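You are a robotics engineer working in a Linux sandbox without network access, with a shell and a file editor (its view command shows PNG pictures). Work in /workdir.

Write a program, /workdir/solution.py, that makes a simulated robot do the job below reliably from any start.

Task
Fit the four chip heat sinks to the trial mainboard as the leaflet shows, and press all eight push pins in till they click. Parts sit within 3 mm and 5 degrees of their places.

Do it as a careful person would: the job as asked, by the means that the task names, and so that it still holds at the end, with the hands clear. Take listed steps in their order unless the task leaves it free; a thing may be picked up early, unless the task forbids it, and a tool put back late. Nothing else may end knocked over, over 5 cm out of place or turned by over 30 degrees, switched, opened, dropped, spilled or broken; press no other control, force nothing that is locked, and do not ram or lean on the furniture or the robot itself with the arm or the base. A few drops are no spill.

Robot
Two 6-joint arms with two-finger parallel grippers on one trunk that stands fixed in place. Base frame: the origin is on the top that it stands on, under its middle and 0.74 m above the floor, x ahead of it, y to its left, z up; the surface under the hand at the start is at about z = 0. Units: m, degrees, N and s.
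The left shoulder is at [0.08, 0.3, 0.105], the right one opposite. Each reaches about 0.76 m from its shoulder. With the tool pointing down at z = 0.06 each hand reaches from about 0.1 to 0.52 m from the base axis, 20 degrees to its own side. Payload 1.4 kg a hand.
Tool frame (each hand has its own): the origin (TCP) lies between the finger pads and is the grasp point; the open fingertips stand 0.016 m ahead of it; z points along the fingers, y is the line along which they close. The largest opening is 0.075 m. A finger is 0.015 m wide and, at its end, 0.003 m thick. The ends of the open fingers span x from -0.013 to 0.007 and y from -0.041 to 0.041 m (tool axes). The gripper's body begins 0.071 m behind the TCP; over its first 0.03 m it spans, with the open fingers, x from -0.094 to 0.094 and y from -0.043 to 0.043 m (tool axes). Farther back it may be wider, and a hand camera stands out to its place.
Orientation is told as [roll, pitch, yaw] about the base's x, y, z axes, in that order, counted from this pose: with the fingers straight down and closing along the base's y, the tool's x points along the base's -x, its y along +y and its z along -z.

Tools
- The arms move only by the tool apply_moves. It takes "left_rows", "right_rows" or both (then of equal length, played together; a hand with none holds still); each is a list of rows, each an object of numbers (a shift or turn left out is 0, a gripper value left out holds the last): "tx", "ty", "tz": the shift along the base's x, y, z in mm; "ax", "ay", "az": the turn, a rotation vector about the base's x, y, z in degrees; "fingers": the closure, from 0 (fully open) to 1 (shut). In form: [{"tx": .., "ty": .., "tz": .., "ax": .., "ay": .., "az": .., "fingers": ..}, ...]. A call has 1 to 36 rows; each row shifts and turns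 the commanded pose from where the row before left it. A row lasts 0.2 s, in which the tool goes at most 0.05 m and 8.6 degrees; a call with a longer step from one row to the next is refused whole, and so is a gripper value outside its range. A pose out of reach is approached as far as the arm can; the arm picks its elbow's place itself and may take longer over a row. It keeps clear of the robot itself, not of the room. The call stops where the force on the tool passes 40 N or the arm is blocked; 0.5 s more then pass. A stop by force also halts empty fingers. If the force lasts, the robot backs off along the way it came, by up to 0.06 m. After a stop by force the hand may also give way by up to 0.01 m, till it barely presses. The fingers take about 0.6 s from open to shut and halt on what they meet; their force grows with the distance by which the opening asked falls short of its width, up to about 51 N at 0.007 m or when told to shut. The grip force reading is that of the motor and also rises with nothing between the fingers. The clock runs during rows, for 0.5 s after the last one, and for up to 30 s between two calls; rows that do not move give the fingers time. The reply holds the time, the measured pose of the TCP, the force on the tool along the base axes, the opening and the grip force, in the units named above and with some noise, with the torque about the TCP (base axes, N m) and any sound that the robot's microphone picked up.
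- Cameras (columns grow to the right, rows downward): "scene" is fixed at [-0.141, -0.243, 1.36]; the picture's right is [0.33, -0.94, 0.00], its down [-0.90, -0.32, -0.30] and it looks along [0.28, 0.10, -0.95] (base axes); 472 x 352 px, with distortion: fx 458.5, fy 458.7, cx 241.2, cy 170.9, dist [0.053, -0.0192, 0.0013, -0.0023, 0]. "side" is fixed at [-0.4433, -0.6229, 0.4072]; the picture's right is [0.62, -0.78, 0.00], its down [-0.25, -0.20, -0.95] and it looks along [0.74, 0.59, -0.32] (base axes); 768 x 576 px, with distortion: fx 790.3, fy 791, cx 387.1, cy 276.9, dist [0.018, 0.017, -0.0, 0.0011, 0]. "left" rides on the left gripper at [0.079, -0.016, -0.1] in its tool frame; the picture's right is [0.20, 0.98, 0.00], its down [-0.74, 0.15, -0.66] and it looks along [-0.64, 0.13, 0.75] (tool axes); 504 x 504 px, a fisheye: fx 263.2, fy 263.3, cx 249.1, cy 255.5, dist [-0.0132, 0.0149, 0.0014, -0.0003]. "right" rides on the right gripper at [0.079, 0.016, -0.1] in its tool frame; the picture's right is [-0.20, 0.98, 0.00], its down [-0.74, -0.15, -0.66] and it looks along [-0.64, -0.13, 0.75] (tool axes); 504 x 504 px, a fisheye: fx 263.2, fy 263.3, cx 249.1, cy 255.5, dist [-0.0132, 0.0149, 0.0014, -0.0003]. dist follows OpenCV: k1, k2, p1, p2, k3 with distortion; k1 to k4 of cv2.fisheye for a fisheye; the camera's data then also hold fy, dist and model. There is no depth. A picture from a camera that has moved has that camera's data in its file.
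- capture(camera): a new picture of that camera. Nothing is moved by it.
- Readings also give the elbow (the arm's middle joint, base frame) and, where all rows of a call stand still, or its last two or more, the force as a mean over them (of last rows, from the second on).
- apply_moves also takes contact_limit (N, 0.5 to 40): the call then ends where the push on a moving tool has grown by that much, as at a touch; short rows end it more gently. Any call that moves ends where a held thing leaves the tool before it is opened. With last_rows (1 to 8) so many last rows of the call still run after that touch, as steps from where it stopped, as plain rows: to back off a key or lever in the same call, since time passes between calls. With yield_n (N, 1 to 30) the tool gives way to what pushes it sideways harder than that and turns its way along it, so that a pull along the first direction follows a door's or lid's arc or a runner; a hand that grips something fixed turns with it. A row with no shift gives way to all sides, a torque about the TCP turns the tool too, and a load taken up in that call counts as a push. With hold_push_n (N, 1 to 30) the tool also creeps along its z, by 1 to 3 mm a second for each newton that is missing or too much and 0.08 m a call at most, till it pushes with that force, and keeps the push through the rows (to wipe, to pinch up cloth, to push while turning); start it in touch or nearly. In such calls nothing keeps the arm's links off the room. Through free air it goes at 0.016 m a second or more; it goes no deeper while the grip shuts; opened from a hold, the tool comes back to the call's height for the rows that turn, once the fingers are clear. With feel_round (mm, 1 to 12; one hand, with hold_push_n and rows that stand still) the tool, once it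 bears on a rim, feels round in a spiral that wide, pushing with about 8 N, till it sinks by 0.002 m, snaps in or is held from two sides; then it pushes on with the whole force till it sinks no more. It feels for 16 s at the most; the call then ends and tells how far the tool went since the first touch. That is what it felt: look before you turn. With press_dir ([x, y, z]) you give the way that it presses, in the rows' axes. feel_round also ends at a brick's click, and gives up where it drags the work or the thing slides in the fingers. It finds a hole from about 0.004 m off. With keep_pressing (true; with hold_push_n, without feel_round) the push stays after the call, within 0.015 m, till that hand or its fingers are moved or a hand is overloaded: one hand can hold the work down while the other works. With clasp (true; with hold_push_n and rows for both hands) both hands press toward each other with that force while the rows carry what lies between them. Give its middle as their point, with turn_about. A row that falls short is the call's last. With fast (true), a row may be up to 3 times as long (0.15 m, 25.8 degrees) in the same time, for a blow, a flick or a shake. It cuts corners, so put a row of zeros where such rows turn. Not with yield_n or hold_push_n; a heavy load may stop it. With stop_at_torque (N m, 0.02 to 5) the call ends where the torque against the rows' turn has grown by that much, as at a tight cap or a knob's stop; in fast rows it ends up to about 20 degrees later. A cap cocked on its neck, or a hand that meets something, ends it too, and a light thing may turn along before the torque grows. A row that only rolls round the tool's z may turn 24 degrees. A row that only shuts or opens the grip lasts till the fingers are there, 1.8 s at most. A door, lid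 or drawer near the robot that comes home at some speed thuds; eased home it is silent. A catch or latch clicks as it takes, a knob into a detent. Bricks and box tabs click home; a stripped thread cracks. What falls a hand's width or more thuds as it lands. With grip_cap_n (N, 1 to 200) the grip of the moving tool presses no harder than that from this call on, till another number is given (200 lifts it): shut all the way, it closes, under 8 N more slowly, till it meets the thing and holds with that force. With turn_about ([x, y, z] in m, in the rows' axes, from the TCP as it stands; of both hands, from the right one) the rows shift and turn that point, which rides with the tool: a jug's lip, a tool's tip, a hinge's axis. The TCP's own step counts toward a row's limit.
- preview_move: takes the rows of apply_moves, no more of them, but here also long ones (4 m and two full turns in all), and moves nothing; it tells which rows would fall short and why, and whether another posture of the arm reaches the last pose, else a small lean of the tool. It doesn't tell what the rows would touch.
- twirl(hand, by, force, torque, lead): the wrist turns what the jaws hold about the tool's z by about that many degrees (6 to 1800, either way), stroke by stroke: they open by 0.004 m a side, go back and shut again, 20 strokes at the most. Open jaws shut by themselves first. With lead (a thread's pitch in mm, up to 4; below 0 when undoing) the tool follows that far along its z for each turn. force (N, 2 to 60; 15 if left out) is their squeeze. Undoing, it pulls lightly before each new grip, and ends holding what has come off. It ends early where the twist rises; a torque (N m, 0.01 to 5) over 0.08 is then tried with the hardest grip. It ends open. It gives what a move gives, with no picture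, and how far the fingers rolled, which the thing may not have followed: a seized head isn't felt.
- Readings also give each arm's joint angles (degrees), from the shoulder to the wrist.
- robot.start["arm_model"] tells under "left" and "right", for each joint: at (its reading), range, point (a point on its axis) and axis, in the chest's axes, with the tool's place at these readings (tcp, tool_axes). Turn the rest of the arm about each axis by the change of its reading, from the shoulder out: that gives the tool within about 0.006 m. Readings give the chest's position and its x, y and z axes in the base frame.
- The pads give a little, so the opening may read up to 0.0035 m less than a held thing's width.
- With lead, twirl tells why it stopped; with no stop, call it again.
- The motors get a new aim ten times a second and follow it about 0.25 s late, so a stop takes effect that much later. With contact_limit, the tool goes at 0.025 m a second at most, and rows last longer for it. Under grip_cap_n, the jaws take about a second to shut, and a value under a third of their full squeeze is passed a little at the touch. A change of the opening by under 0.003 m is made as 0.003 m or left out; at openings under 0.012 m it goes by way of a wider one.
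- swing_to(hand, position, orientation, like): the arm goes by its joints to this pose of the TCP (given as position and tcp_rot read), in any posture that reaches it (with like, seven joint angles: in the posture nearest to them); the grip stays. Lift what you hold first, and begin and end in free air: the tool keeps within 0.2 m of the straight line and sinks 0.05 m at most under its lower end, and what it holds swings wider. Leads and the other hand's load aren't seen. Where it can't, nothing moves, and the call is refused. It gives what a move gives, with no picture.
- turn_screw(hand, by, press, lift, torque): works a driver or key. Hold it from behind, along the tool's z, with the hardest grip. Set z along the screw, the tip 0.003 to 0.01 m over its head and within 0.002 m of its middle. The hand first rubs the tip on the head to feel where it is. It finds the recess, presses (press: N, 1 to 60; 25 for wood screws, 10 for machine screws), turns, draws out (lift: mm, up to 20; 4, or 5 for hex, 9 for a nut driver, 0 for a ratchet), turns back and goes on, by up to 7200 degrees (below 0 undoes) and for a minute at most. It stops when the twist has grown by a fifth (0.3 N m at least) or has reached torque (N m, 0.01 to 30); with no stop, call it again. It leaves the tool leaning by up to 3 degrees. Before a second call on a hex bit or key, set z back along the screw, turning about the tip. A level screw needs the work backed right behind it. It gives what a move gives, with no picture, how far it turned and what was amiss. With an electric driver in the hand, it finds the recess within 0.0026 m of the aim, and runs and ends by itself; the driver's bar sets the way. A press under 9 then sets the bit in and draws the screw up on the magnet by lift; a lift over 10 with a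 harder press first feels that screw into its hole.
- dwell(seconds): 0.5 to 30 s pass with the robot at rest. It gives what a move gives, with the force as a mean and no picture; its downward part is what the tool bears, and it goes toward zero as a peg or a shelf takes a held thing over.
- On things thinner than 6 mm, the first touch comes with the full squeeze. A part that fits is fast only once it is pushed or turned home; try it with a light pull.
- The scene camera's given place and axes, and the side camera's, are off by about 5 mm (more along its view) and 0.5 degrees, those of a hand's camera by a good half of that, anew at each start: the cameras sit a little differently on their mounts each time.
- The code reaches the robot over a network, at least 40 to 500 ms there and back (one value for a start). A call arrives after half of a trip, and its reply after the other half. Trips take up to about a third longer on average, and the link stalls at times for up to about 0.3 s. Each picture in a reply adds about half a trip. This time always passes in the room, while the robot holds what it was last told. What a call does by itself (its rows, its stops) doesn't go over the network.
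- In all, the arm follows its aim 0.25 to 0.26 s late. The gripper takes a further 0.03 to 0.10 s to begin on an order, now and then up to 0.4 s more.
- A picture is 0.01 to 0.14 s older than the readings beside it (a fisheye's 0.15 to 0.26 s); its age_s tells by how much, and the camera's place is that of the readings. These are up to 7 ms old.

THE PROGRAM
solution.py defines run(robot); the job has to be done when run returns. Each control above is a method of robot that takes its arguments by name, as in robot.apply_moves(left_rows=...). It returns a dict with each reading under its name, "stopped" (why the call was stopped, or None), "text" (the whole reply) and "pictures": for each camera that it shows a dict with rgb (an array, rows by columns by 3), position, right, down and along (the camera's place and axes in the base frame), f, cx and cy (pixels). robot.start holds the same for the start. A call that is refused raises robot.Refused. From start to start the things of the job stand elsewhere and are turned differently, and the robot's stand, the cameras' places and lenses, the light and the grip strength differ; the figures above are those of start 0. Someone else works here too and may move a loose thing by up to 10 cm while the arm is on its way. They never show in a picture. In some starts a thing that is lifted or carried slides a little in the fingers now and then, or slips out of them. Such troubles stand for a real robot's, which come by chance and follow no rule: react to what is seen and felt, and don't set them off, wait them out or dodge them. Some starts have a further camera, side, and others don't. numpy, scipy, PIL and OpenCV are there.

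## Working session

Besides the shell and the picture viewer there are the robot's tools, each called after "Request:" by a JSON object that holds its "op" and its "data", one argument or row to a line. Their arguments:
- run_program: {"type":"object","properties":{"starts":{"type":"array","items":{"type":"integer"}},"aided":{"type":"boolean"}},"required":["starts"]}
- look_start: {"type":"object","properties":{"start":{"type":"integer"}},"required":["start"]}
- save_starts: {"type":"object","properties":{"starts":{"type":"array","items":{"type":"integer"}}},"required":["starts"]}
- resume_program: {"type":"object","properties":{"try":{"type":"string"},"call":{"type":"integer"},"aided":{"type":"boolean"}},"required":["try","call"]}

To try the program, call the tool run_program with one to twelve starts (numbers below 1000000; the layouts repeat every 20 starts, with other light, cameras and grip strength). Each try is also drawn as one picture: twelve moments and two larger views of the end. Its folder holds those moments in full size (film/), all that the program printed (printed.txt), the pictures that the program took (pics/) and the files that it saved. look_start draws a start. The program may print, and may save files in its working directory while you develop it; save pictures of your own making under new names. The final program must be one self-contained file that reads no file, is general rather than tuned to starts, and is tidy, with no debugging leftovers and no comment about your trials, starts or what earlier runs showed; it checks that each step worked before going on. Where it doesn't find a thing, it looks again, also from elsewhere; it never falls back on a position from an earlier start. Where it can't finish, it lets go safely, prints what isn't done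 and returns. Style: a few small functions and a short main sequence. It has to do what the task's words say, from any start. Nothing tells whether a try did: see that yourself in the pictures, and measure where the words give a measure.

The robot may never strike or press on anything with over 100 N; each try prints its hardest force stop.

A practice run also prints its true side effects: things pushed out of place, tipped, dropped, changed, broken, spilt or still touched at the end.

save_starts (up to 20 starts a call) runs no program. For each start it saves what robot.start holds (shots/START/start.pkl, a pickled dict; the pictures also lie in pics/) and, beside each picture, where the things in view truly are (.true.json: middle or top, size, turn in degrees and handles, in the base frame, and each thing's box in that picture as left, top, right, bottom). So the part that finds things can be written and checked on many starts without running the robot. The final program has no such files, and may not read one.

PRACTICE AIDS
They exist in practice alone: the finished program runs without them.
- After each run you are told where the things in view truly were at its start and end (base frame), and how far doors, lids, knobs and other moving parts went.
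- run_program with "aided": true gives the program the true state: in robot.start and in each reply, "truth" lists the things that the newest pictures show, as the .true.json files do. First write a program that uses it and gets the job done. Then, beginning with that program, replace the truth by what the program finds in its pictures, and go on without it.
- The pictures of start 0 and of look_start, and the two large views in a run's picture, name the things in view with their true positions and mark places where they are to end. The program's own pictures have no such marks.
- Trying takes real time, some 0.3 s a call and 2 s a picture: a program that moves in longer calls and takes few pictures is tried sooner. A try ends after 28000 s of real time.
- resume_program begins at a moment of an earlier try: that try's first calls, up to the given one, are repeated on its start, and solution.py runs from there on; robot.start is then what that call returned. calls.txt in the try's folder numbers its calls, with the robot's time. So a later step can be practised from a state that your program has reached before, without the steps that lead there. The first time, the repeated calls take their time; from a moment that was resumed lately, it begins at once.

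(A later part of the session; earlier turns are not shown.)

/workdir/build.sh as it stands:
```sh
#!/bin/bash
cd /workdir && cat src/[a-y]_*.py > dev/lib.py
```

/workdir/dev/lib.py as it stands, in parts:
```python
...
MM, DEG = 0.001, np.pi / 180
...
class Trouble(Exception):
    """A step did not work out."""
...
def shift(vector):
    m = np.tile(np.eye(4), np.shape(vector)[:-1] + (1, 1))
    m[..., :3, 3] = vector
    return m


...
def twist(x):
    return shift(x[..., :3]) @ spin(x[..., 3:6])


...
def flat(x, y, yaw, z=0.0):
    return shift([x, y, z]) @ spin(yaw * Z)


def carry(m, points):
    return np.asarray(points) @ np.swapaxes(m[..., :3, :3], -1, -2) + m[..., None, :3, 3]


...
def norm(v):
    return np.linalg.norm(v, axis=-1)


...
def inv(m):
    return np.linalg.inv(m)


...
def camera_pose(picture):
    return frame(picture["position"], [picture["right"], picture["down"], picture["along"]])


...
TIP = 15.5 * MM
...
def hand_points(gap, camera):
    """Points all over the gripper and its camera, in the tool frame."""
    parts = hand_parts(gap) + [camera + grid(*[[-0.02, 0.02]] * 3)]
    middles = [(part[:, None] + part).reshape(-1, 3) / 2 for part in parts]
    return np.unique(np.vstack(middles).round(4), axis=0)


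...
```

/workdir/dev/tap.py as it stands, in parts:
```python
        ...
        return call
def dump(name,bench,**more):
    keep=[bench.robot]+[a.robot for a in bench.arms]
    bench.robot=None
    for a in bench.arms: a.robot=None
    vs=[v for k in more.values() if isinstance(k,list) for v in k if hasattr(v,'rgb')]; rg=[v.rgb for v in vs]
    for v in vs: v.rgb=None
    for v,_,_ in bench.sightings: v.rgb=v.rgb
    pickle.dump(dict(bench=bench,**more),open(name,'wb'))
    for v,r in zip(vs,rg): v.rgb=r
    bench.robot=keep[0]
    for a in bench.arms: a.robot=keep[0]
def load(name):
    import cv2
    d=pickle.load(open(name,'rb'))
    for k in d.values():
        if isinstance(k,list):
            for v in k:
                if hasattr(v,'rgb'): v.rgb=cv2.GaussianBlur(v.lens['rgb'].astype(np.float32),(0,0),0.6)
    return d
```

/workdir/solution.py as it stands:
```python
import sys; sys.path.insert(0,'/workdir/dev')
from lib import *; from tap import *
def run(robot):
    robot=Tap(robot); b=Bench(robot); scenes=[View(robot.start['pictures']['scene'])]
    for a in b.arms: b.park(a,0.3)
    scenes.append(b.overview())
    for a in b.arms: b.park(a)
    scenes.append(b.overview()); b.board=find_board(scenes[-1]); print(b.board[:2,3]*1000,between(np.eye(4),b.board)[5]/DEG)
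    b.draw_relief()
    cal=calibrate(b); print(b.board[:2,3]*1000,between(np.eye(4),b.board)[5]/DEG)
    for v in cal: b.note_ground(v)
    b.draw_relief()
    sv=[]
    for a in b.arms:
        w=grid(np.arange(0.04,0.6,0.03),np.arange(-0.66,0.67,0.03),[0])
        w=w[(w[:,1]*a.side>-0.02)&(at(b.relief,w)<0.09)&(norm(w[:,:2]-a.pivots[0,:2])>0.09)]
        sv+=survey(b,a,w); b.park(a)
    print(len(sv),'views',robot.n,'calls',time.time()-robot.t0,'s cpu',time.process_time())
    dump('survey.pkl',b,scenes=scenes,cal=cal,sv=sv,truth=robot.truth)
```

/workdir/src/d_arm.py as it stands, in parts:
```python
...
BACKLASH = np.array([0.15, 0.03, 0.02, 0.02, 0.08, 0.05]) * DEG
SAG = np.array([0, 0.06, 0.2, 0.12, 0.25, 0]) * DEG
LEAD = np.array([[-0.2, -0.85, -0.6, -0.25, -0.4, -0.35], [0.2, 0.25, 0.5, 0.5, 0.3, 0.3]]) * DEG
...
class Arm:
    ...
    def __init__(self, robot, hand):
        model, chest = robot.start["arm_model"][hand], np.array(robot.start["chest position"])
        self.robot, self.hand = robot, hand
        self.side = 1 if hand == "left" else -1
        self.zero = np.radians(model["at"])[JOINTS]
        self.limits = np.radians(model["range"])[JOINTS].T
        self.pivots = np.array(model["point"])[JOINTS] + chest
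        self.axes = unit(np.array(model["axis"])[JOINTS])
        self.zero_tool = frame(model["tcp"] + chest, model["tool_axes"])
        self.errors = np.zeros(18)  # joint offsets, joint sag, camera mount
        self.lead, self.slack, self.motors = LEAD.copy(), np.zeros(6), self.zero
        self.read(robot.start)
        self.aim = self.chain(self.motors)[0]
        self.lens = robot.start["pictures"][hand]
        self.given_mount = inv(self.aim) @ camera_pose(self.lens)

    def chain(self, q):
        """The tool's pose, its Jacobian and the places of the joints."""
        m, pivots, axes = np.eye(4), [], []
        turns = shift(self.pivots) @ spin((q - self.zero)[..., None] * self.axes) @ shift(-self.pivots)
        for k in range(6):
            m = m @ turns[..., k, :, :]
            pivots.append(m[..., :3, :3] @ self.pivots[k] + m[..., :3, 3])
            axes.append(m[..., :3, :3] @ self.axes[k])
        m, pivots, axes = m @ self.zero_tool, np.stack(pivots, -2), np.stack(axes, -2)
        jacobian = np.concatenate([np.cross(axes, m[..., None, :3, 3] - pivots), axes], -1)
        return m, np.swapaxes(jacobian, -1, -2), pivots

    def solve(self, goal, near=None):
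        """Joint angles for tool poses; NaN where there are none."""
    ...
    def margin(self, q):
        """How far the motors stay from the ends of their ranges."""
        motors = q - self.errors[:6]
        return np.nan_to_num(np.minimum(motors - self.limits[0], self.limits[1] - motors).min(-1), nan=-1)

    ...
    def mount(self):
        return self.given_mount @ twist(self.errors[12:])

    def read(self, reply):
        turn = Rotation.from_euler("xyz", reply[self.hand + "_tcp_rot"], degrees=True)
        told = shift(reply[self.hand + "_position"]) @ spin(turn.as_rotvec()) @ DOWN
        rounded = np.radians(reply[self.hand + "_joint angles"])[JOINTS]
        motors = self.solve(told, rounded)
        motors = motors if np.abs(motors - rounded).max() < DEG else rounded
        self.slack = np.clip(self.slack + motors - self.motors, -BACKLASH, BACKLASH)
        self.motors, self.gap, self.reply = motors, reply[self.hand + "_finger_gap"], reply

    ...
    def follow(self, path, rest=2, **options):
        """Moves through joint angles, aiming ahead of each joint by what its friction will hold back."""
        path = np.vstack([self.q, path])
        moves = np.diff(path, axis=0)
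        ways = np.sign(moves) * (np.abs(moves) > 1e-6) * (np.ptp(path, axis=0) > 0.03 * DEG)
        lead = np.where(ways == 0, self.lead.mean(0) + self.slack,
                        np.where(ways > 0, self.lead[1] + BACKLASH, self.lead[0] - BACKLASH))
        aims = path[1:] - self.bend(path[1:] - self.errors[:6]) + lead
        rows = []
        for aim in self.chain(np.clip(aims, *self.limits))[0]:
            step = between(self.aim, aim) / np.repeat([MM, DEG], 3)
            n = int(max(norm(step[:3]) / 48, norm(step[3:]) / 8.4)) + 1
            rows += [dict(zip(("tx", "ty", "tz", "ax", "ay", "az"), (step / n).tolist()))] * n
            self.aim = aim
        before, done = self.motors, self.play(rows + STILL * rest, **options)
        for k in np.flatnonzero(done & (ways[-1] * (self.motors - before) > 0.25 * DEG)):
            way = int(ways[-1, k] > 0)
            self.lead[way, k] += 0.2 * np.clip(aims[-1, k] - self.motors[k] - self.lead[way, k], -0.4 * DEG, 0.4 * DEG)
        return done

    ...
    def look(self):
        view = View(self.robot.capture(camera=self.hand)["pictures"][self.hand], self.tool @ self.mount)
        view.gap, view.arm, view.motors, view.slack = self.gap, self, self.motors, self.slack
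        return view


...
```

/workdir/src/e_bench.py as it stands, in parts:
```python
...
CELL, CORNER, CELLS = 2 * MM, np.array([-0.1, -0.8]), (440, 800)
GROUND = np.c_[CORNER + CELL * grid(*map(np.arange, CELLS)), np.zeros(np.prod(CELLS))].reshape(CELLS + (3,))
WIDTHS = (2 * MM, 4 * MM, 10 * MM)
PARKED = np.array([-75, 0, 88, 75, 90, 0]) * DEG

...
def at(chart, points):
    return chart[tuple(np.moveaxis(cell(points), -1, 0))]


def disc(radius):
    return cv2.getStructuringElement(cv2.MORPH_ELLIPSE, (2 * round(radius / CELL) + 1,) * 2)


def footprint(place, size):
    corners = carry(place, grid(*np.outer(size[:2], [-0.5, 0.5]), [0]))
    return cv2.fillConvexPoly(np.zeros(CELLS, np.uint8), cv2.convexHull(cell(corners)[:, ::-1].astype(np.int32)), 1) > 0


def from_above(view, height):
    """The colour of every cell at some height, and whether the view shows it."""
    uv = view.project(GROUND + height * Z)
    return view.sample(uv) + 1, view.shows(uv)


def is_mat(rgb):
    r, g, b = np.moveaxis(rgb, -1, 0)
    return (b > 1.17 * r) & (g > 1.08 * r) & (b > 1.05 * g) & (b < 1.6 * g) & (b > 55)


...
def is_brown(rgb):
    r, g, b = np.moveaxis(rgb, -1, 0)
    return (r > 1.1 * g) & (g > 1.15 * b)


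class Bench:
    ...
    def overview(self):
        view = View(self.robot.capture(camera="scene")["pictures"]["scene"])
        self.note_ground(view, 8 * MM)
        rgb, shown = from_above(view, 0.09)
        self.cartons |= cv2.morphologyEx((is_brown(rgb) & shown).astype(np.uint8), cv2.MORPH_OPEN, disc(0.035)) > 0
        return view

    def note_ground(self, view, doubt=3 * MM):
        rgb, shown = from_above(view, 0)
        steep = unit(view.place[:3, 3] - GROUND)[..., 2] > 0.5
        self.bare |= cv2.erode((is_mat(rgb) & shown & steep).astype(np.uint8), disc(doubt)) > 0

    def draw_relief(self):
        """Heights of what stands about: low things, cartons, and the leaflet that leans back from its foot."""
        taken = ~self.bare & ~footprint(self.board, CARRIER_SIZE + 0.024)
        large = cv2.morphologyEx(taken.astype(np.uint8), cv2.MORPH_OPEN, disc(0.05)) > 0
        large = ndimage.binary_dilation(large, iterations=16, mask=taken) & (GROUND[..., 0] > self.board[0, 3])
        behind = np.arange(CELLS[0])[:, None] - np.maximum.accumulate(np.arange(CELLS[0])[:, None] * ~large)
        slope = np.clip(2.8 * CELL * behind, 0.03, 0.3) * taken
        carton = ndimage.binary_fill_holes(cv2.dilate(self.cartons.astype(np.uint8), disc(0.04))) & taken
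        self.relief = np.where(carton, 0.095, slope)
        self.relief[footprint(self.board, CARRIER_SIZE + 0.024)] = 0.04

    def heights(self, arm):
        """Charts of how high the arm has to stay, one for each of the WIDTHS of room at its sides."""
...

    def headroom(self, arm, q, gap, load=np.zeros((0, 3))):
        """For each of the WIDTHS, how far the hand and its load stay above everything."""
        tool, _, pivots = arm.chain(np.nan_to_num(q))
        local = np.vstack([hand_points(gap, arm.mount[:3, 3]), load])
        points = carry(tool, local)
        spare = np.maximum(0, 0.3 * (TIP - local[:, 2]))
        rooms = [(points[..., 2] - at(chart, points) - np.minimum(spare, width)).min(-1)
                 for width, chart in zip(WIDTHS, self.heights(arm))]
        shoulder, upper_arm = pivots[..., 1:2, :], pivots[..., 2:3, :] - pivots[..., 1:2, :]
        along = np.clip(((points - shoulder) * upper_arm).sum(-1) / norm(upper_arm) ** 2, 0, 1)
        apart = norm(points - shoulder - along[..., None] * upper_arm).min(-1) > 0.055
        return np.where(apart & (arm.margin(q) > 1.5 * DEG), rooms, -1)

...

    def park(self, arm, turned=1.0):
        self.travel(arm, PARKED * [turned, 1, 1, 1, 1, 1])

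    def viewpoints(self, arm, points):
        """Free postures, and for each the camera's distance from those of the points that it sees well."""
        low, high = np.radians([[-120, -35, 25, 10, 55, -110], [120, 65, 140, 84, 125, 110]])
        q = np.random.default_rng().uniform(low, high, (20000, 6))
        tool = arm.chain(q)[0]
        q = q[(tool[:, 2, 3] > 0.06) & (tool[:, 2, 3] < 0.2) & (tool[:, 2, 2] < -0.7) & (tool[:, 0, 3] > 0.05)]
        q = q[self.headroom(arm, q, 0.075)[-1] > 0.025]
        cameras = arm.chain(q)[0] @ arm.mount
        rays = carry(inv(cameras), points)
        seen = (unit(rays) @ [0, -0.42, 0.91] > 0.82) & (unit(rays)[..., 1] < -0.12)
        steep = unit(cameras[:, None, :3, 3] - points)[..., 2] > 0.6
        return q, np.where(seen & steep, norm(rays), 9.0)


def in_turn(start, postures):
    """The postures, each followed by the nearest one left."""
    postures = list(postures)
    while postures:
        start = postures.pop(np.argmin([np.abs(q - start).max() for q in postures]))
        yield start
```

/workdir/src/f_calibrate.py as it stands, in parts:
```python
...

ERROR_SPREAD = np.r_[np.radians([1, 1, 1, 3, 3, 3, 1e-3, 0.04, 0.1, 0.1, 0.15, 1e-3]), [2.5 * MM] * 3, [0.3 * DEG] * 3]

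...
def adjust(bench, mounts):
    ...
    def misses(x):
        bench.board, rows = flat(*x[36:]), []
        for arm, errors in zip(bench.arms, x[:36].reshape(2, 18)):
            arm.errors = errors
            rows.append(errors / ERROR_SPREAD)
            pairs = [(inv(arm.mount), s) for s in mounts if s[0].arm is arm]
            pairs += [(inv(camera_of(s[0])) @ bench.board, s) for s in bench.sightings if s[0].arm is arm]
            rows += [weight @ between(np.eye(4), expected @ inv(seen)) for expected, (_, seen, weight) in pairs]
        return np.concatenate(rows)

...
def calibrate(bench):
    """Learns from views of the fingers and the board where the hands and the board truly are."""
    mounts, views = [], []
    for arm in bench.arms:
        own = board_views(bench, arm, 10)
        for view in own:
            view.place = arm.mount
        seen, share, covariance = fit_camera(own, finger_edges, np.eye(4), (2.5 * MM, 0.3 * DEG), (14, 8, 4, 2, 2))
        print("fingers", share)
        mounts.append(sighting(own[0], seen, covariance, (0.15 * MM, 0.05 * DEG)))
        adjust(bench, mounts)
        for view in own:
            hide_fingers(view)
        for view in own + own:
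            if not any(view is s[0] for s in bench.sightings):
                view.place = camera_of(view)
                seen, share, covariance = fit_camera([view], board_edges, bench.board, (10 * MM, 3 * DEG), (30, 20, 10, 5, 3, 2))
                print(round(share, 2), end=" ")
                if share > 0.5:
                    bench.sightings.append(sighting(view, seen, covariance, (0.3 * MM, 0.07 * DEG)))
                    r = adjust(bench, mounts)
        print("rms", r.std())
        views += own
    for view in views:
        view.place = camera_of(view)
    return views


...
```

View /workdir/tmp/a.png

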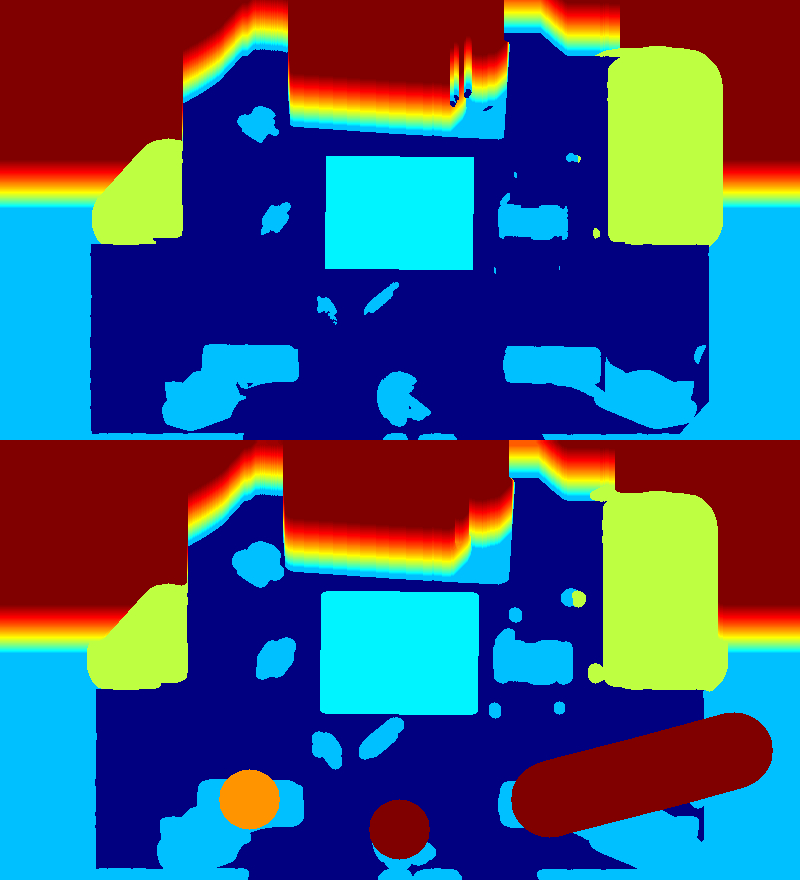

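```bash
cd /workdir/src && python3 - <<'E'
s=open('d_arm.py').read()
s=s.replace("self.errors = np.zeros(18)  # joint offsets, joint sag, camera mount","self.errors = np.zeros(24)  # six each: joint offsets, joint sag, camera mount, base")
s=s.replace("        self.aim = self.chain(self.motors)[0]\n        self.lens = robot.start[\"pictures\"][hand]\n        self.given_mount = inv(self.aim) @ camera_pose(self.lens)",
"        self.aim = self.told\n        self.given_mount = inv(self.told) @ camera_pose(robot.start[\"pictures\"][hand])")
s=s.replace("m, pivots, axes = np.eye(4), [], []","m, pivots, axes = self.base, [], []")
s=s.replace('''        return self.given_mount @ twist(self.errors[12:])
''','''        return self.given_mount @ twist(self.errors[12:18])

    @property
    def base(self):
        return shift(self.pivots[0]) @ twist(self.errors[18:]) @ shift(-self.pivots[0])
''')
s=s.replace("        told = shift(reply","        self.told = shift(reply").replace("self.solve(told, rounded)","self.solve(self.base @ self.told, rounded)")
s=s.replace("                self.aim = self.chain(self.motors)[0]\n","                self.aim = self.told\n")
s=s.replace("for aim in self.chain(np.clip(aims, *self.limits))[0]:","for aim in inv(self.base) @ self.chain(np.clip(aims, *self.limits))[0]:")
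s=s.replace("SAG = np.array([0, 0.06, 0.2, 0.12, 0.25, 0])","SAG = np.array([0, 0.045, 0.16, 0.16, 0.4, 0])")
open('d_arm.py','w').write(s)

s=open('f_calibrate.py').read()
s=s.replace('''ERROR_SPREAD = np.r_[np.radians([1, 1, 1, 3, 3, 3, 1e-3, 0.04, 0.1, 0.1, 0.15, 1e-3]), [2.5 * MM] * 3, [0.3 * DEG] * 3]''',
'''ERROR_SPREAD = np.r_[np.radians([0.5, 0.7, 1, 3, 3, 3, 1e-3, 0.02, 0.05, 0.07, 0.15, 1e-3]),
                     [2.5 * MM] * 3, [0.3 * DEG] * 3, [6 * MM, 6 * MM, 4 * MM], [0.4 * DEG, 0.8 * DEG, 1e-4]]''')
s=s.replace("flat(*x[36:])","flat(*x[48:])").replace("x[:36].reshape(2, 18)","x[:48].reshape(2, -1)")
s=s.replace("bench.board, rows = flat(*x[48:]), []","bench.board, rows = flat(*x[48:]), [(x[48:50] - bench.rough_board[:2, 3]) / (5 * MM)]")
open('f_calibrate.py','w').write(s)

s=open('e_bench.py').read()
s=s.replace('''        rgb, shown = from_above(view, 0.09)
        self.cartons |= cv2.morphologyEx((is_brown(rgb) & shown).astype(np.uint8), cv2.MORPH_OPEN, disc(0.035)) > 0
        return view
''','''        return view
''')
s=s.replace('''        self.bare |= cv2.erode((is_mat(rgb) & shown & steep).astype(np.uint8), disc(doubt)) > 0
''','''        self.bare |= morph(is_mat(rgb) & shown & steep, cv2.MORPH_ERODE, doubt)
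        labels = ndimage.label(self.bare)[0]
        self.bare = labels == np.bincount(labels[self.bare]).argmax()
        rgb, shown = from_above(view, 0.09)
        self.cartons |= morph(is_brown(rgb) & shown, cv2.MORPH_OPEN, 0.035)
''')
s=s.replace('''def footprint(''','''def morph(mask, operation, radius):
    return cv2.morphologyEx(mask.astype(np.uint8), operation, disc(radius)) > 0


def footprint(''')
i=s.index("        large = cv2.morph"); j=s.index("        self.relief[footprint")
s=s[:i]+'''        large = ndimage.binary_dilation(morph(taken, cv2.MORPH_OPEN, 0.05), iterations=16, mask=taken)
        depth = np.arange(CELLS[0])[:, None]
        behind = depth - np.maximum.accumulate(depth * ~(large & (GROUND[..., 0] > self.board[0, 3])))
        self.relief = np.clip(2.8 * CELL * behind, 0.03, 0.3) * taken
        self.relief[large & morph(self.cartons, cv2.MORPH_DILATE, 0.03)] = 0.095
'''+s[j:]
i=s.index("    def headroom"); j=s.index("    def park")
s=s[:i]+'''    def headroom(self, arm, q, gap, load=NOTHING, charts=None):
        """For each of the WIDTHS, how far the hand and its load stay above everything."""
        tool, _, pivots = arm.chain(np.nan_to_num(q))
        local = np.vstack([hand_points(gap, arm.mount[:3, 3]), load])
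        points = carry(tool, local)
        spare = np.maximum(0, 0.3 * (TIP - local[:, 2]))
        rooms = [(points[..., 2] - at(chart, points) - np.minimum(spare, width)).min(-1)
                 for width, chart in zip(WIDTHS, charts or self.heights(arm))]
        shoulder, upper_arm = pivots[..., 1:2, :], pivots[..., 2:3, :] - pivots[..., 1:2, :]
        along = np.clip(((points - shoulder) * upper_arm).sum(-1) / norm(upper_arm) ** 2, 0, 1)
        apart = norm(points - shoulder - along[..., None] * upper_arm).min(-1) > 0.055
        return np.where(apart & (arm.margin(q) > DEG), rooms, -1)

    def travel(self, arm, goal, load=NOTHING):
        """Goes through free air to the joint angles, by a detour where the direct way is too tight."""
        charts, best, room = self.heights(arm), None, -np.inf
        enough = min(0.025, self.headroom(arm, np.array([arm.q, goal]), arm.gap, load, charts)[-1].min()) - 2 * MM
        for stops in detours(arm.q, goal):
            route = np.vstack([np.linspace(a, b, int(norm(b - a) / (3.5 * DEG)) + 2)[1:] for a, b in zip(stops, stops[1:])])
            least = self.headroom(arm, route, arm.gap, load, charts)[-1].min()
            if least > room:
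                best, room = route, least
            if room >= enough:
                break
        if room < min(enough, 0):
            raise Trouble(f"the {arm.hand} arm finds no free way")
        if not arm.follow(np.vstack([best[1:-2:2], best[-2:]])):
            raise Trouble(f"the {arm.hand} arm was stopped on its way")

'''+s[j:]
s=s.replace('''def in_turn(''','''def detours(start, goal):
    yield [start, goal]
    for size in np.linspace(0.15, 1, 150):
        up = size * np.radians(RANDOM.uniform([0, -50, -35, -20, 0, 0], [0, -5, 40, 10, 0, 0]))
        aside = size * np.radians(RANDOM.normal(0, [20, 15, 20, 15, 10, 0]))
        yield [start, start + up, (start + goal) / 2 + up + aside, goal + up, goal]


def in_turn(''')
s=s.replace("np.random.default_rng().uniform","RANDOM.uniform")
s=s.replace("PARKED = ","NOTHING = np.zeros((0, 3))\nRANDOM = np.random.default_rng(0)\nPARKED = ")
s=s.replace("[[-120, -35, 25, 10, 55, -110], [120, 65, 140, 84, 125, 110]]","[[-120, -25, 25, 10, 55, -110], [120, 65, 125, 84, 125, 110]]")
open('e_bench.py','w').write(s)
E
cd /workdir && ./build.sh && sed -i 's/b.board=find_board(scenes\[-1\])/b.board=b.rough_board=find_board(scenes[-1])/' solution.py && python3 - <<'E'
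s=open('/workdir/dev/tap.py').read()
s=s.replace("def dump(name,bench,**more):\n","def dump(name,bench,**more):\n    for k in more.values():\n        if isinstance(k,list):\n            for v in k:\n                if hasattr(v,'open'): v.open=np.packbits(v.open,axis=1)\n")
s=s.replace("    for v,r in zip(vs,rg): v.rgb=r\n","    for v,r in zip(vs,rg): v.rgb=r; v.open=np.unpackbits(v.open,axis=1,count=r.shape[1])\n")
s=s.replace("(0,0),0.6)\n","(0,0),0.6); v.open=np.unpackbits(v.open,axis=1,count=v.rgb.shape[1])\n")
open('/workdir/dev/tap.py','w').write(s)
E
sed -i 's/print(round(share, 2), end=" ")/pass/' src/f_calibrate.py; ./build.sh; cat >> solution.py <<'E'
    for a in b.arms: print(a.errors[:6]/DEG,a.errors[18:21]*1000,a.errors[21:23]/DEG,sum(s[0].arm is a for s in b.sightings))
E
rm -f runs/01[56]*/survey.pkl
```

```text
(no output)
```

Request:
{"op": "run_program", "data": {
  "starts": [0,3,17,10,12,6,7,8],
  "aided": true
}}

```text
start 0: the program ran to its end; ended at 268 s after 116 calls; force stops 0; side effects: none; picture: runs/017_start0/film.png
truly, at the start (base frame, m): chip heat sink middle [0.396, 0.153, 0.013], turned 8.0 degrees; chip heat sink middle [0.203, 0.183, 0.009], turned -162.0 degrees; chip heat sink middle [0.372, 0.257, 0.012], turned -73.0 degrees; chip heat sink middle [0.184, 0.016, 0.008], turned 129.0 degrees; push pin middle [0.3, -0.411, 0.004], turned 80.0 degrees; push pin middle [0.268, -0.121, 0.011], turned -170.0 degrees; push pin middle [0.173, -0.417, 0.004], turned 114.0 degrees; push pin middle [0.219, -0.079, 0.004], turned -164.0 degrees; push pin middle [0.452, -0.029, 0.011], turned -84.0 degrees; push pin middle [0.479, -0.202, 0.004], turned -40.0 degrees; push pin middle [0.272, -0.221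, 0.004], turned -63.0 degrees; push pin middle [0.157, -0.091, 0.004], turned -47.0 degrees; carton middle [0.48, 0.475, 0.045], turned 0.0 degrees; carton middle [0.48, -0.555, 0.045], turned 0.0 degrees; trial mainboard leaflet middle [0.607, 0.068, 0.133], turned -95.0 degrees; carton middle [0.48, 0.705, 0.045], turned 0.0 degrees
truly, at the end (base frame, m): chip heat sink middle [0.396, 0.153, 0.013], turned 8.0 degrees; chip heat sink middle [0.203, 0.183, 0.009], turned -162.0 degrees; chip heat sink middle [0.372, 0.257, 0.012], turned -73.0 degrees; chip heat sink middle [0.184, 0.016, 0.008], turned 129.0 degrees; push pin middle [0.3, -0.411, 0.004], turned 80.0 degrees; push pin middle [0.268, -0.121, 0.011], turned -170.0 degrees; push pin middle [0.173, -0.417, 0.004], turned 114.0 degrees; push pin middle [0.219, -0.079, 0.004], turned -164.0 degrees; push pin middle [0.452, -0.029, 0.011], turned -84.0 degrees; push pin middle [0.479, -0.202, 0.004], turned -40.0 degrees; push pin middle [0.157, -0.091, 0.004], turned -47.0 degrees; carton middle [0.48, -0.555, 0.045], turned 0.0 degrees; carton middle [0.48, 0.475, 0.045], turned 0.0 degrees; carton middle [0.48, 0.705, 0.045], turned 0.0 degrees; fin pack middle [0.285, 0.925, 0.01], turned -90.0 degrees
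[359. -51.] 5.7286839722640526e-11
fingers 0.6981481481481482
rms 1.1507056310575374
fingers 0.6092592592592593
rms 1.3395157529791653
[356.88 -51.3 ] -0.27520129924454706
21 views 116 calls 190.02417993545532 s cpu 28.954392924
[ 0.78  0.51 -0.61 -1.15  1.93 -1.61] [-5.87 -1.57  2.54] [-0.1  -0.82] 10
[ 0.16 -0.06 -0.65  3.7   1.78 -1.74] [11.98  2.02 -1.86] [-0.27 -0.72] 10

start 3: the program crashed; ended at 205 s after 89 calls; force stops 0; side effects: none; picture: runs/017_start3/film.png
truly, at the start (base frame, m): chip heat sink middle [0.152, -0.056, 0.013], turned 92.0 degrees; chip heat sink middle [0.329, 0.072, 0.009], turned 19.0 degrees; chip heat sink middle [0.31, 0.209, 0.012], turned -163.0 degrees; chip heat sink middle [0.172, 0.107, 0.008], turned 49.0 degrees; push pin middle [0.145, -0.315, 0.004], turned -17.0 degrees; push pin middle [0.341, -0.267, 0.004], turned 100.0 degrees; push pin middle [0.439, -0.276, 0.004], turned 4.0 degrees; push pin middle [0.343, -0.11, 0.015], turned -36.0 degrees; push pin middle [0.359, -0.325, 0.004], turned -175.0 degrees; push pin middle [0.132, -0.198, 0.004], turned -152.0 degrees; push pin middle [0.165, -0.409, 0.004], turned -67.0 degrees; push pin middle [0.16, -0.242, 0.004], turned -105.0 degrees; carton middle [0.43, 0.425, 0.045], turned 0.0 degrees; trial mainboard leaflet middle [0.576, -0.072, 0.133], turned -92.0 degrees; carton middle [0.43, -0.605, 0.045], turned 0.0 degrees; carton middle [0.43, 0.655, 0.045], turned 0.0 degrees
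truly, at the end (base frame, m): chip heat sink middle [0.152, -0.056, 0.013], turned 92.0 degrees; chip heat sink middle [0.329, 0.072, 0.009], turned 19.0 degrees; chip heat sink middle [0.31, 0.209, 0.012], turned -163.0 degrees; chip heat sink middle [0.172, 0.107, 0.008], turned 49.0 degrees; push pin middle [0.145, -0.315, 0.004], turned -17.0 degrees; push pin middle [0.341, -0.267, 0.004], turned 100.0 degrees; push pin middle [0.439, -0.276, 0.004], turned 4.0 degrees; push pin middle [0.343, -0.11, 0.015], turned -36.0 degrees; push pin middle [0.359, -0.325, 0.004], turned -175.0 degrees; push pin middle [0.132, -0.198, 0.004], turned -152.0 degrees; push pin middle [0.165, -0.409, 0.004], turned -67.0 degrees; push pin middle [0.16, -0.242, 0.004], turned -105.0 degrees; carton middle [0.43, 0.425, 0.045], turned 0.0 degrees; trial mainboard leaflet middle [0.576, -0.072, 0.133], turned -92.0 degrees; carton middle [0.43, -0.605, 0.045], turned 0.0 degrees
[307. -99.] 0.0
fingers 0.6592592592592592
rms 1.296324778023412
fingers 0.6907407407407408
rms 1.2351618629166259
[304.79 -98.9 ] 0.19593431386673768
Traceback (most recent call last):
  File "solution.py", line 17, in run
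    sv+=survey(b,a,w); b.park(a)
        ~~~~~~^^^^^^^
  File "/workdir/dev/lib.py", line 697, in survey
    bench.travel(arm, posture)
    ~~~~~~~~~~~~^^^^^^^^^^^^^^
  File "/workdir/dev/lib.py", line 554, in travel
    raise Trouble(f"the {arm.hand} arm was stopped on its way")
lib.Trouble: the left arm was stopped on its way

start 17: the program crashed; ended at 283 s after 108 calls; force stops 0; side effects: none; picture: runs/017_start17/film.png
truly, at the start (base frame, m): chip heat sink middle [0.124, 0.049, 0.013], turned 100.0 degrees; chip heat sink middle [0.4, 0.175, 0.009], turned 167.0 degrees; chip heat sink middle [0.194, 0.194, 0.012], turned -48.0 degrees; chip heat sink middle [0.341, 0.312, 0.008], turned 121.0 degrees; push pin middle [0.361, -0.176, 0.004], turned -171.0 degrees; push pin middle [0.448, -0.068, 0.004], turned -108.0 degrees; push pin middle [0.358, -0.307, 0.004], turned 123.0 degrees; push pin middle [0.313, -0.03, 0.015], turned 24.0 degrees; push pin middle [0.415, -0.176, 0.004], turned -7.0 degrees; push pin middle [0.051, -0.147, 0.004], turned -169.0 degrees; push pin middle [0.356, -0.027, 0.018], turned -137.0 degrees; push pin middle [0.175, -0.174, 0.004], turned -12.0 degrees; carton middle [0.43, -0.505, 0.045], turned 0.0 degrees; carton middle [0.43, 0.525, 0.045], turned 0.0 degrees; trial mainboard leaflet middle [0.578, 0.003, 0.133], turned -90.0 degrees
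truly, at the end (base frame, m): chip heat sink middle [0.124, 0.049, 0.013], turned 100.0 degrees; chip heat sink middle [0.4, 0.175, 0.009], turned 167.0 degrees; chip heat sink middle [0.194, 0.194, 0.012], turned -48.0 degrees; chip heat sink middle [0.341, 0.312, 0.008], turned 121.0 degrees; push pin middle [0.361, -0.176, 0.004], turned -171.0 degrees; push pin middle [0.448, -0.068, 0.004], turned -108.0 degrees; push pin middle [0.313, -0.03, 0.015], turned 24.0 degrees; push pin middle [0.415, -0.176, 0.004], turned -7.0 degrees; push pin middle [0.051, -0.147, 0.004], turned -169.0 degrees; push pin middle [0.356, -0.027, 0.018], turned -137.0 degrees; push pin middle [0.175, -0.174, 0.004], turned -12.0 degrees; trial mainboard leaflet middle [0.578, 0.003, 0.133], turned -90.0 degrees; carton middle [0.43, 0.525, 0.045], turned 0.0 degrees; carton middle [0.43, -0.505, 0.045], turned 0.0 degrees; carton middle [0.43, 0.755, 0.045], turned 0.0 degrees
[319.  10.] 5.7286839722640526e-11
fingers 0.6518518518518519
rms 1.3377506643037669
fingers 0.6555555555555556
rms 1.5178578912891867
[308.94   4.42] 0.33600559243637707
Traceback (most recent call last):
  File "solution.py", line 17, in run
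    sv+=survey(b,a,w); b.park(a)
        ~~~~~~^^^^^^^
  File "/workdir/dev/lib.py", line 697, in survey
    bench.travel(arm, posture)
    ~~~~~~~~~~~~^^^^^^^^^^^^^^
  File "/workdir/dev/lib.py", line 554, in travel
    raise Trouble(f"the {arm.hand} arm was stopped on its way")
lib.Trouble: the right arm was stopped on its way

start 10: the program ran to its end; ended at 274 s after 113 calls; force stops 0; side effects: none; picture: runs/017_start10/film.png
truly, at the start (base frame, m): chip heat sink middle [0.529, 0.284, 0.013], turned 57.0 degrees; chip heat sink middle [0.346, 0.247, 0.009], turned -36.0 degrees; chip heat sink middle [0.167, 0.146, 0.012], turned -145.0 degrees; chip heat sink middle [0.19, 0.039, 0.008], turned -50.0 degrees; push pin middle [0.33, -0.383, 0.004], turned -61.0 degrees; push pin middle [0.255, -0.182, 0.004], turned 89.0 degrees; push pin middle [0.467, 0.011, 0.008], turned -13.0 degrees; push pin middle [0.469, -0.344, 0.004], turned -26.0 degrees; push pin middle [0.242, -0.308, 0.004], turned -104.0 degrees; push pin middle [0.283, -0.023, 0.015], turned -180.0 degrees; push pin middle [0.442, -0.219, 0.004], turned 28.0 degrees; push pin middle [0.386, -0.203, 0.004], turned 64.0 degrees; carton middle [0.48, -0.505, 0.045], turned 0.0 degrees; carton middle [0.48, 0.525, 0.045], turned 0.0 degrees; trial mainboard leaflet middle [0.615, 0.003, 0.133], turned -93.0 degrees
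truly, at the end (base frame, m): chip heat sink middle [0.529, 0.284, 0.013], turned 57.0 degrees; chip heat sink middle [0.346, 0.247, 0.009], turned -36.0 degrees; chip heat sink middle [0.167, 0.146, 0.012], turned -145.0 degrees; chip heat sink middle [0.19, 0.039, 0.008], turned -50.0 degrees; push pin middle [0.33, -0.383, 0.004], turned -61.0 degrees; push pin middle [0.255, -0.182, 0.004], turned 89.0 degrees; push pin middle [0.469, -0.344, 0.004], turned -26.0 degrees; push pin middle [0.242, -0.308, 0.004], turned -104.0 degrees; push pin middle [0.283, -0.023, 0.015], turned -180.0 degrees; push pin middle [0.442, -0.219, 0.004], turned 28.0 degrees; push pin middle [0.386, -0.203, 0.004], turned 64.0 degrees; carton middle [0.48, -0.505, 0.045], turned 0.0 degrees; carton middle [0.48, 0.525, 0.045], turned 0.0 degrees; carton middle [0.48, 0.755, 0.045], turned 0.0 degrees
[353. -10.] 5.7286839722640526e-11
fingers 0.6296296296296297
rms 1.386288612542683
fingers 0.6074074074074074
rms 1.3549731105837606
[352.24  -1.37] 0.16466200848361
19 views 113 calls 197.22551250457764 s cpu 34.045358687
[ 0.91  0.61 -0.19  0.6   3.51 -2.42] [-3.5  -6.54  2.47] [-0.29 -1.08] 10
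[ 0.06  0.53 -0.99  2.89 -0.79 -2.29] [ 4.77 -3.7  -0.88] [-0.02 -1.  ] 10

start 12: the program ran to its end; ended at 282 s after 118 calls; force stops 0; side effects: none; picture: runs/017_start12/film.png
truly, at the start (base frame, m): chip heat sink middle [0.369, -0.029, 0.013], turned -32.0 degrees; chip heat sink middle [0.498, 0.097, 0.009], turned -177.0 degrees; chip heat sink middle [0.171, -0.182, 0.012], turned 166.0 degrees; chip heat sink middle [0.176, -0.041, 0.008], turned 152.0 degrees; push pin middle [0.251, -0.421, 0.004], turned -74.0 degrees; push pin middle [0.216, -0.373, 0.004], turned 137.0 degrees; push pin middle [0.419, -0.392, 0.007], turned -119.0 degrees; push pin middle [0.494, -0.383, 0.004], turned -58.0 degrees; push pin middle [0.264, -0.477, 0.004], turned 27.0 degrees; push pin middle [0.291, -0.625, 0.004], turned 92.0 degrees; push pin middle [0.503, -0.236, 0.004], turned -5.0 degrees; push pin middle [0.31, -0.418, 0.004], turned 10.0 degrees; carton middle [0.48, 0.275, 0.045], turned 0.0 degrees; trial mainboard leaflet middle [0.624, -0.24, 0.133], turned -90.0 degrees; carton middle [0.48, 0.505, 0.045], turned 0.0 degrees; slide-on fan middle [0.468, 0.72, 0.042], turned -90.0 degrees
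truly, at the end (base frame, m): chip heat sink middle [0.369, -0.029, 0.013], turned -32.0 degrees; chip heat sink middle [0.498, 0.097, 0.009], turned -177.0 degrees; chip heat sink middle [0.171, -0.182, 0.012], turned 166.0 degrees; chip heat sink middle [0.176, -0.041, 0.008], turned 152.0 degrees; push pin middle [0.251, -0.421, 0.004], turned -74.0 degrees; push pin middle [0.216, -0.373, 0.004], turned 137.0 degrees; push pin middle [0.419, -0.392, 0.007], turned -119.0 degrees; push pin middle [0.494, -0.383, 0.004], turned -58.0 degrees; push pin middle [0.264, -0.477, 0.004], turned 27.0 degrees; push pin middle [0.291, -0.625, 0.004], turned 92.0 degrees; push pin middle [0.503, -0.236, 0.004], turned -5.0 degrees; push pin middle [0.31, -0.418, 0.004], turned 10.0 degrees; fin pack middle [0.285, 0.725, 0.01], turned -90.0 degrees; fin pack middle [0.373, 0.725, 0.01], turned -90.0 degrees; fin pack middle [0.285, 0.845, 0.01], turned -90.0 degrees; carton middle [0.48, 0.505, 0.045], turned 0.0 degrees
[ 369. -247.] 5.7286839722640526e-11
fingers 0.7240740740740741
rms 1.2996290697044701
fingers 0.65
rms 1.3347995607839584
[ 365.18 -247.09] 0.5824384211268934
21 views 118 calls 207.56572818756104 s cpu 35.914887348
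[-0.66  0.31 -0.84  2.69 -0.4  -2.23] [ 9.68  0.85 -0.79] [ 0.29 -0.73] 10
[-0.04  0.27 -0.83 -1.82 -1.99 -3.37] [-2.38 -0.72  1.6 ] [-0.18 -0.75] 10

start 6: the program ran to its end; ended at 295 s after 120 calls; force stops 0; side effects: none; picture: runs/017_start6/film.png
truly, at the start (base frame, m): chip heat sink middle [0.123, 0.435, 0.013], turned 131.0 degrees; chip heat sink middle [0.353, 0.571, 0.009], turned -85.0 degrees; chip heat sink middle [0.277, 0.459, 0.012], turned 117.0 degrees; chip heat sink middle [0.185, 0.226, 0.008], turned -111.0 degrees; push pin middle [0.117, -0.025, 0.004], turned 28.0 degrees; push pin middle [0.179, 0.001, 0.004], turned 158.0 degrees; push pin middle [0.563, 0.073, 0.004], turned -10.0 degrees; push pin middle [0.244, 0.176, 0.004], turned -23.0 degrees; push pin middle [0.439, -0.09, 0.004], turned 158.0 degrees; push pin middle [0.357, 0.075, 0.005], turned 41.0 degrees; push pin middle [0.252, 0.04, 0.004], turned 26.0 degrees; push pin middle [0.381, 0.013, 0.004], turned 80.0 degrees; carton middle [0.48, -0.255, 0.045], turned 0.0 degrees; trial mainboard leaflet middle [0.587, 0.364, 0.133], turned -80.0 degrees; carton middle [0.607, -0.35, 0.51], turned -90.0 degrees
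truly, at the end (base frame, m): chip heat sink middle [0.123, 0.435, 0.013], turned 131.0 degrees; chip heat sink middle [0.353, 0.571, 0.009], turned -85.0 degrees; chip heat sink middle [0.277, 0.459, 0.012], turned 117.0 degrees; chip heat sink middle [0.185, 0.226, 0.008], turned -111.0 degrees; push pin middle [0.117, -0.025, 0.004], turned 28.0 degrees; push pin middle [0.179, 0.001, 0.004], turned 158.0 degrees; push pin middle [0.563, 0.073, 0.004], turned -10.0 degrees; push pin middle [0.244, 0.176, 0.004], turned -23.0 degrees; push pin middle [0.439, -0.09, 0.004], turned 158.0 degrees; push pin middle [0.357, 0.075, 0.005], turned 41.0 degrees; push pin middle [0.252, 0.04, 0.004], turned 26.0 degrees; push pin middle [0.381, 0.013, 0.004], turned 80.0 degrees; carton middle [0.48, 0.775, 0.045], turned 0.0 degrees
[365. 247.] 5.7286839722640526e-11
fingers 0.6333333333333333
rms 1.2138137130300264
fingers 0.6351851851851852
rms 1.2308865880323492
[362.33 248.26] -0.2154274193565631
22 views 120 calls 209.6988399028778 s cpu 34.395613424
[-0.48 -0.22 -0.41 -0.35 -2.5  -3.07] [2.88 0.58 0.31] [ 0.17 -0.68] 10
[-0.65 -0.28 -0.1  -0.69 -1.59 -2.03] [ 0.92 -2.43  1.85] [-0.17 -0.89] 10

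start 7: the program crashed; ended at 197 s after 88 calls; force stops 0; side effects: none; picture: runs/017_start7/film.png
truly, at the start (base frame, m): chip heat sink middle [0.372, 0.296, 0.013], turned 70.0 degrees; chip heat sink middle [0.273, 0.45, 0.009], turned 172.0 degrees; chip heat sink middle [0.17, 0.261, 0.012], turned 58.0 degrees; chip heat sink middle [0.292, 0.318, 0.008], turned 79.0 degrees; push pin middle [0.403, 0.094, 0.011], turned 161.0 degrees; push pin middle [0.171, 0.152, 0.004], turned 125.0 degrees; push pin middle [0.149, -0.248, 0.004], turned -107.0 degrees; push pin middle [0.324, -0.044, 0.007], turned -114.0 degrees; push pin middle [0.361, -0.285, 0.004], turned -43.0 degrees; push pin middle [0.147, -0.076, 0.004], turned -88.0 degrees; push pin middle [0.387, -0.143, 0.004], turned -127.0 degrees; push pin middle [0.114, -0.146, 0.004], turned -133.0 degrees; carton middle [0.43, -0.405, 0.045], turned 0.0 degrees; trial mainboard leaflet middle [0.55, 0.062, 0.133], turned -87.0 degrees; carton middle [0.43, 0.625, 0.045], turned 0.0 degrees
truly, at the end (base frame, m): chip heat sink middle [0.372, 0.296, 0.013], turned 70.0 degrees; chip heat sink middle [0.273, 0.45, 0.009], turned 172.0 degrees; chip heat sink middle [0.17, 0.261, 0.012], turned 58.0 degrees; chip heat sink middle [0.292, 0.318, 0.008], turned 79.0 degrees; push pin middle [0.403, 0.094, 0.011], turned 161.0 degrees; push pin middle [0.171, 0.152, 0.004], turned 125.0 degrees; push pin middle [0.149, -0.248, 0.004], turned -107.0 degrees; push pin middle [0.324, -0.044, 0.007], turned -114.0 degrees; push pin middle [0.361, -0.285, 0.004], turned -43.0 degrees; push pin middle [0.147, -0.076, 0.004], turned -88.0 degrees; push pin middle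 [0.387, -0.143, 0.004], turned -127.0 degrees; push pin middle [0.114, -0.146, 0.004], turned -133.0 degrees; carton middle [0.43, 0.625, 0.045], turned 0.0 degrees; trial mainboard leaflet middle [0.55, 0.062, 0.133], turned -87.0 degrees; carton middle [0.43, -0.405, 0.045], turned 0.0 degrees
[319. 110.] 5.7286839722640526e-11
fingers 0.6314814814814815
rms 1.4352498755274368
fingers 0.6185185185185185
rms 1.4509938520388415
[309.75 103.67] -0.1941496173996541
Traceback (most recent call last):
  File "solution.py", line 17, in run
    sv+=survey(b,a,w); b.park(a)
        ~~~~~~^^^^^^^
  File "/workdir/dev/lib.py", line 697, in survey
    bench.travel(arm, posture)
    ~~~~~~~~~~~~^^^^^^^^^^^^^^
  File "/workdir/dev/lib.py", line 554, in travel
    raise Trouble(f"the {arm.hand} arm was stopped on its way")
lib.Trouble: the left arm was stopped on its way

start 8: the program ran to its end; ended at 248 s after 115 calls; force stops 0; side effects: none; picture: runs/017_start8/film.png
truly, at the start (base frame, m): chip heat sink middle [0.165, 0.216, 0.013], turned 109.0 degrees; chip heat sink middle [0.481, 0.31, 0.009], turned -52.0 degrees; chip heat sink middle [0.397, 0.141, 0.012], turned -156.0 degrees; chip heat sink middle [0.343, 0.242, 0.008], turned -135.0 degrees; push pin middle [0.372, 0.044, 0.015], turned 147.0 degrees; push pin middle [0.474, -0.251, 0.004], turned 48.0 degrees; push pin middle [0.227, -0.219, 0.004], turned -21.0 degrees; push pin middle [0.174, -0.391, 0.004], turned 23.0 degrees; push pin middle [0.505, -0.072, 0.004], turned -19.0 degrees; push pin middle [0.484, -0.205, 0.004], turned 9.0 degrees; push pin middle [0.452, -0.374, 0.004], turned -47.0 degrees; carton middle [0.48, 0.475, 0.045], turned 0.0 degrees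; carton middle [0.48, -0.555, 0.045], turned 0.0 degrees; trial mainboard leaflet middle [0.631, -0.038, 0.133], turned -89.0 degrees; carton middle [0.48, 0.705, 0.045], turned 0.0 degrees
truly, at the end (base frame, m): chip heat sink middle [0.165, 0.216, 0.013], turned 109.0 degrees; chip heat sink middle [0.481, 0.31, 0.009], turned -52.0 degrees; chip heat sink middle [0.397, 0.141, 0.012], turned -156.0 degrees; chip heat sink middle [0.343, 0.242, 0.008], turned -135.0 degrees; push pin middle [0.372, 0.044, 0.015], turned 147.0 degrees; push pin middle [0.474, -0.251, 0.004], turned 48.0 degrees; push pin middle [0.227, -0.219, 0.004], turned -21.0 degrees; push pin middle [0.174, -0.391, 0.004], turned 23.0 degrees; push pin middle [0.505, -0.072, 0.004], turned -19.0 degrees; push pin middle [0.198, -0.099, 0.004], turned -105.0 degrees; push pin middle [0.484, -0.205, 0.004], turned 9.0 degrees; push pin middle [0.452, -0.374, 0.004], turned -47.0 degrees; carton middle [0.48, -0.555, 0.045], turned 0.0 degrees; carton middle [0.48, 0.475, 0.045], turned 0.0 degrees; carton middle [0.48, 0.705, 0.045], turned 0.0 degrees
[359. -57.] 5.7286839722640526e-11
fingers 0.6833333333333333
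rms 1.2938545041260046
fingers 0.6444444444444445
rms 1.3695593119161722
[359.35 -52.1 ] -0.017039081373387138
21 views 115 calls 165.7142686843872 s cpu 30.083987126
[ 0.25  0.18 -0.6  -1.25  1.03 -1.21] [-5.16 -2.85  2.53] [-0.04 -0.55] 10
[-0.33 -0.05 -1.04  1.39 -1.29 -2.22] [ 4.53 -3.74 -1.1 ] [-0.21 -0.58] 10
```

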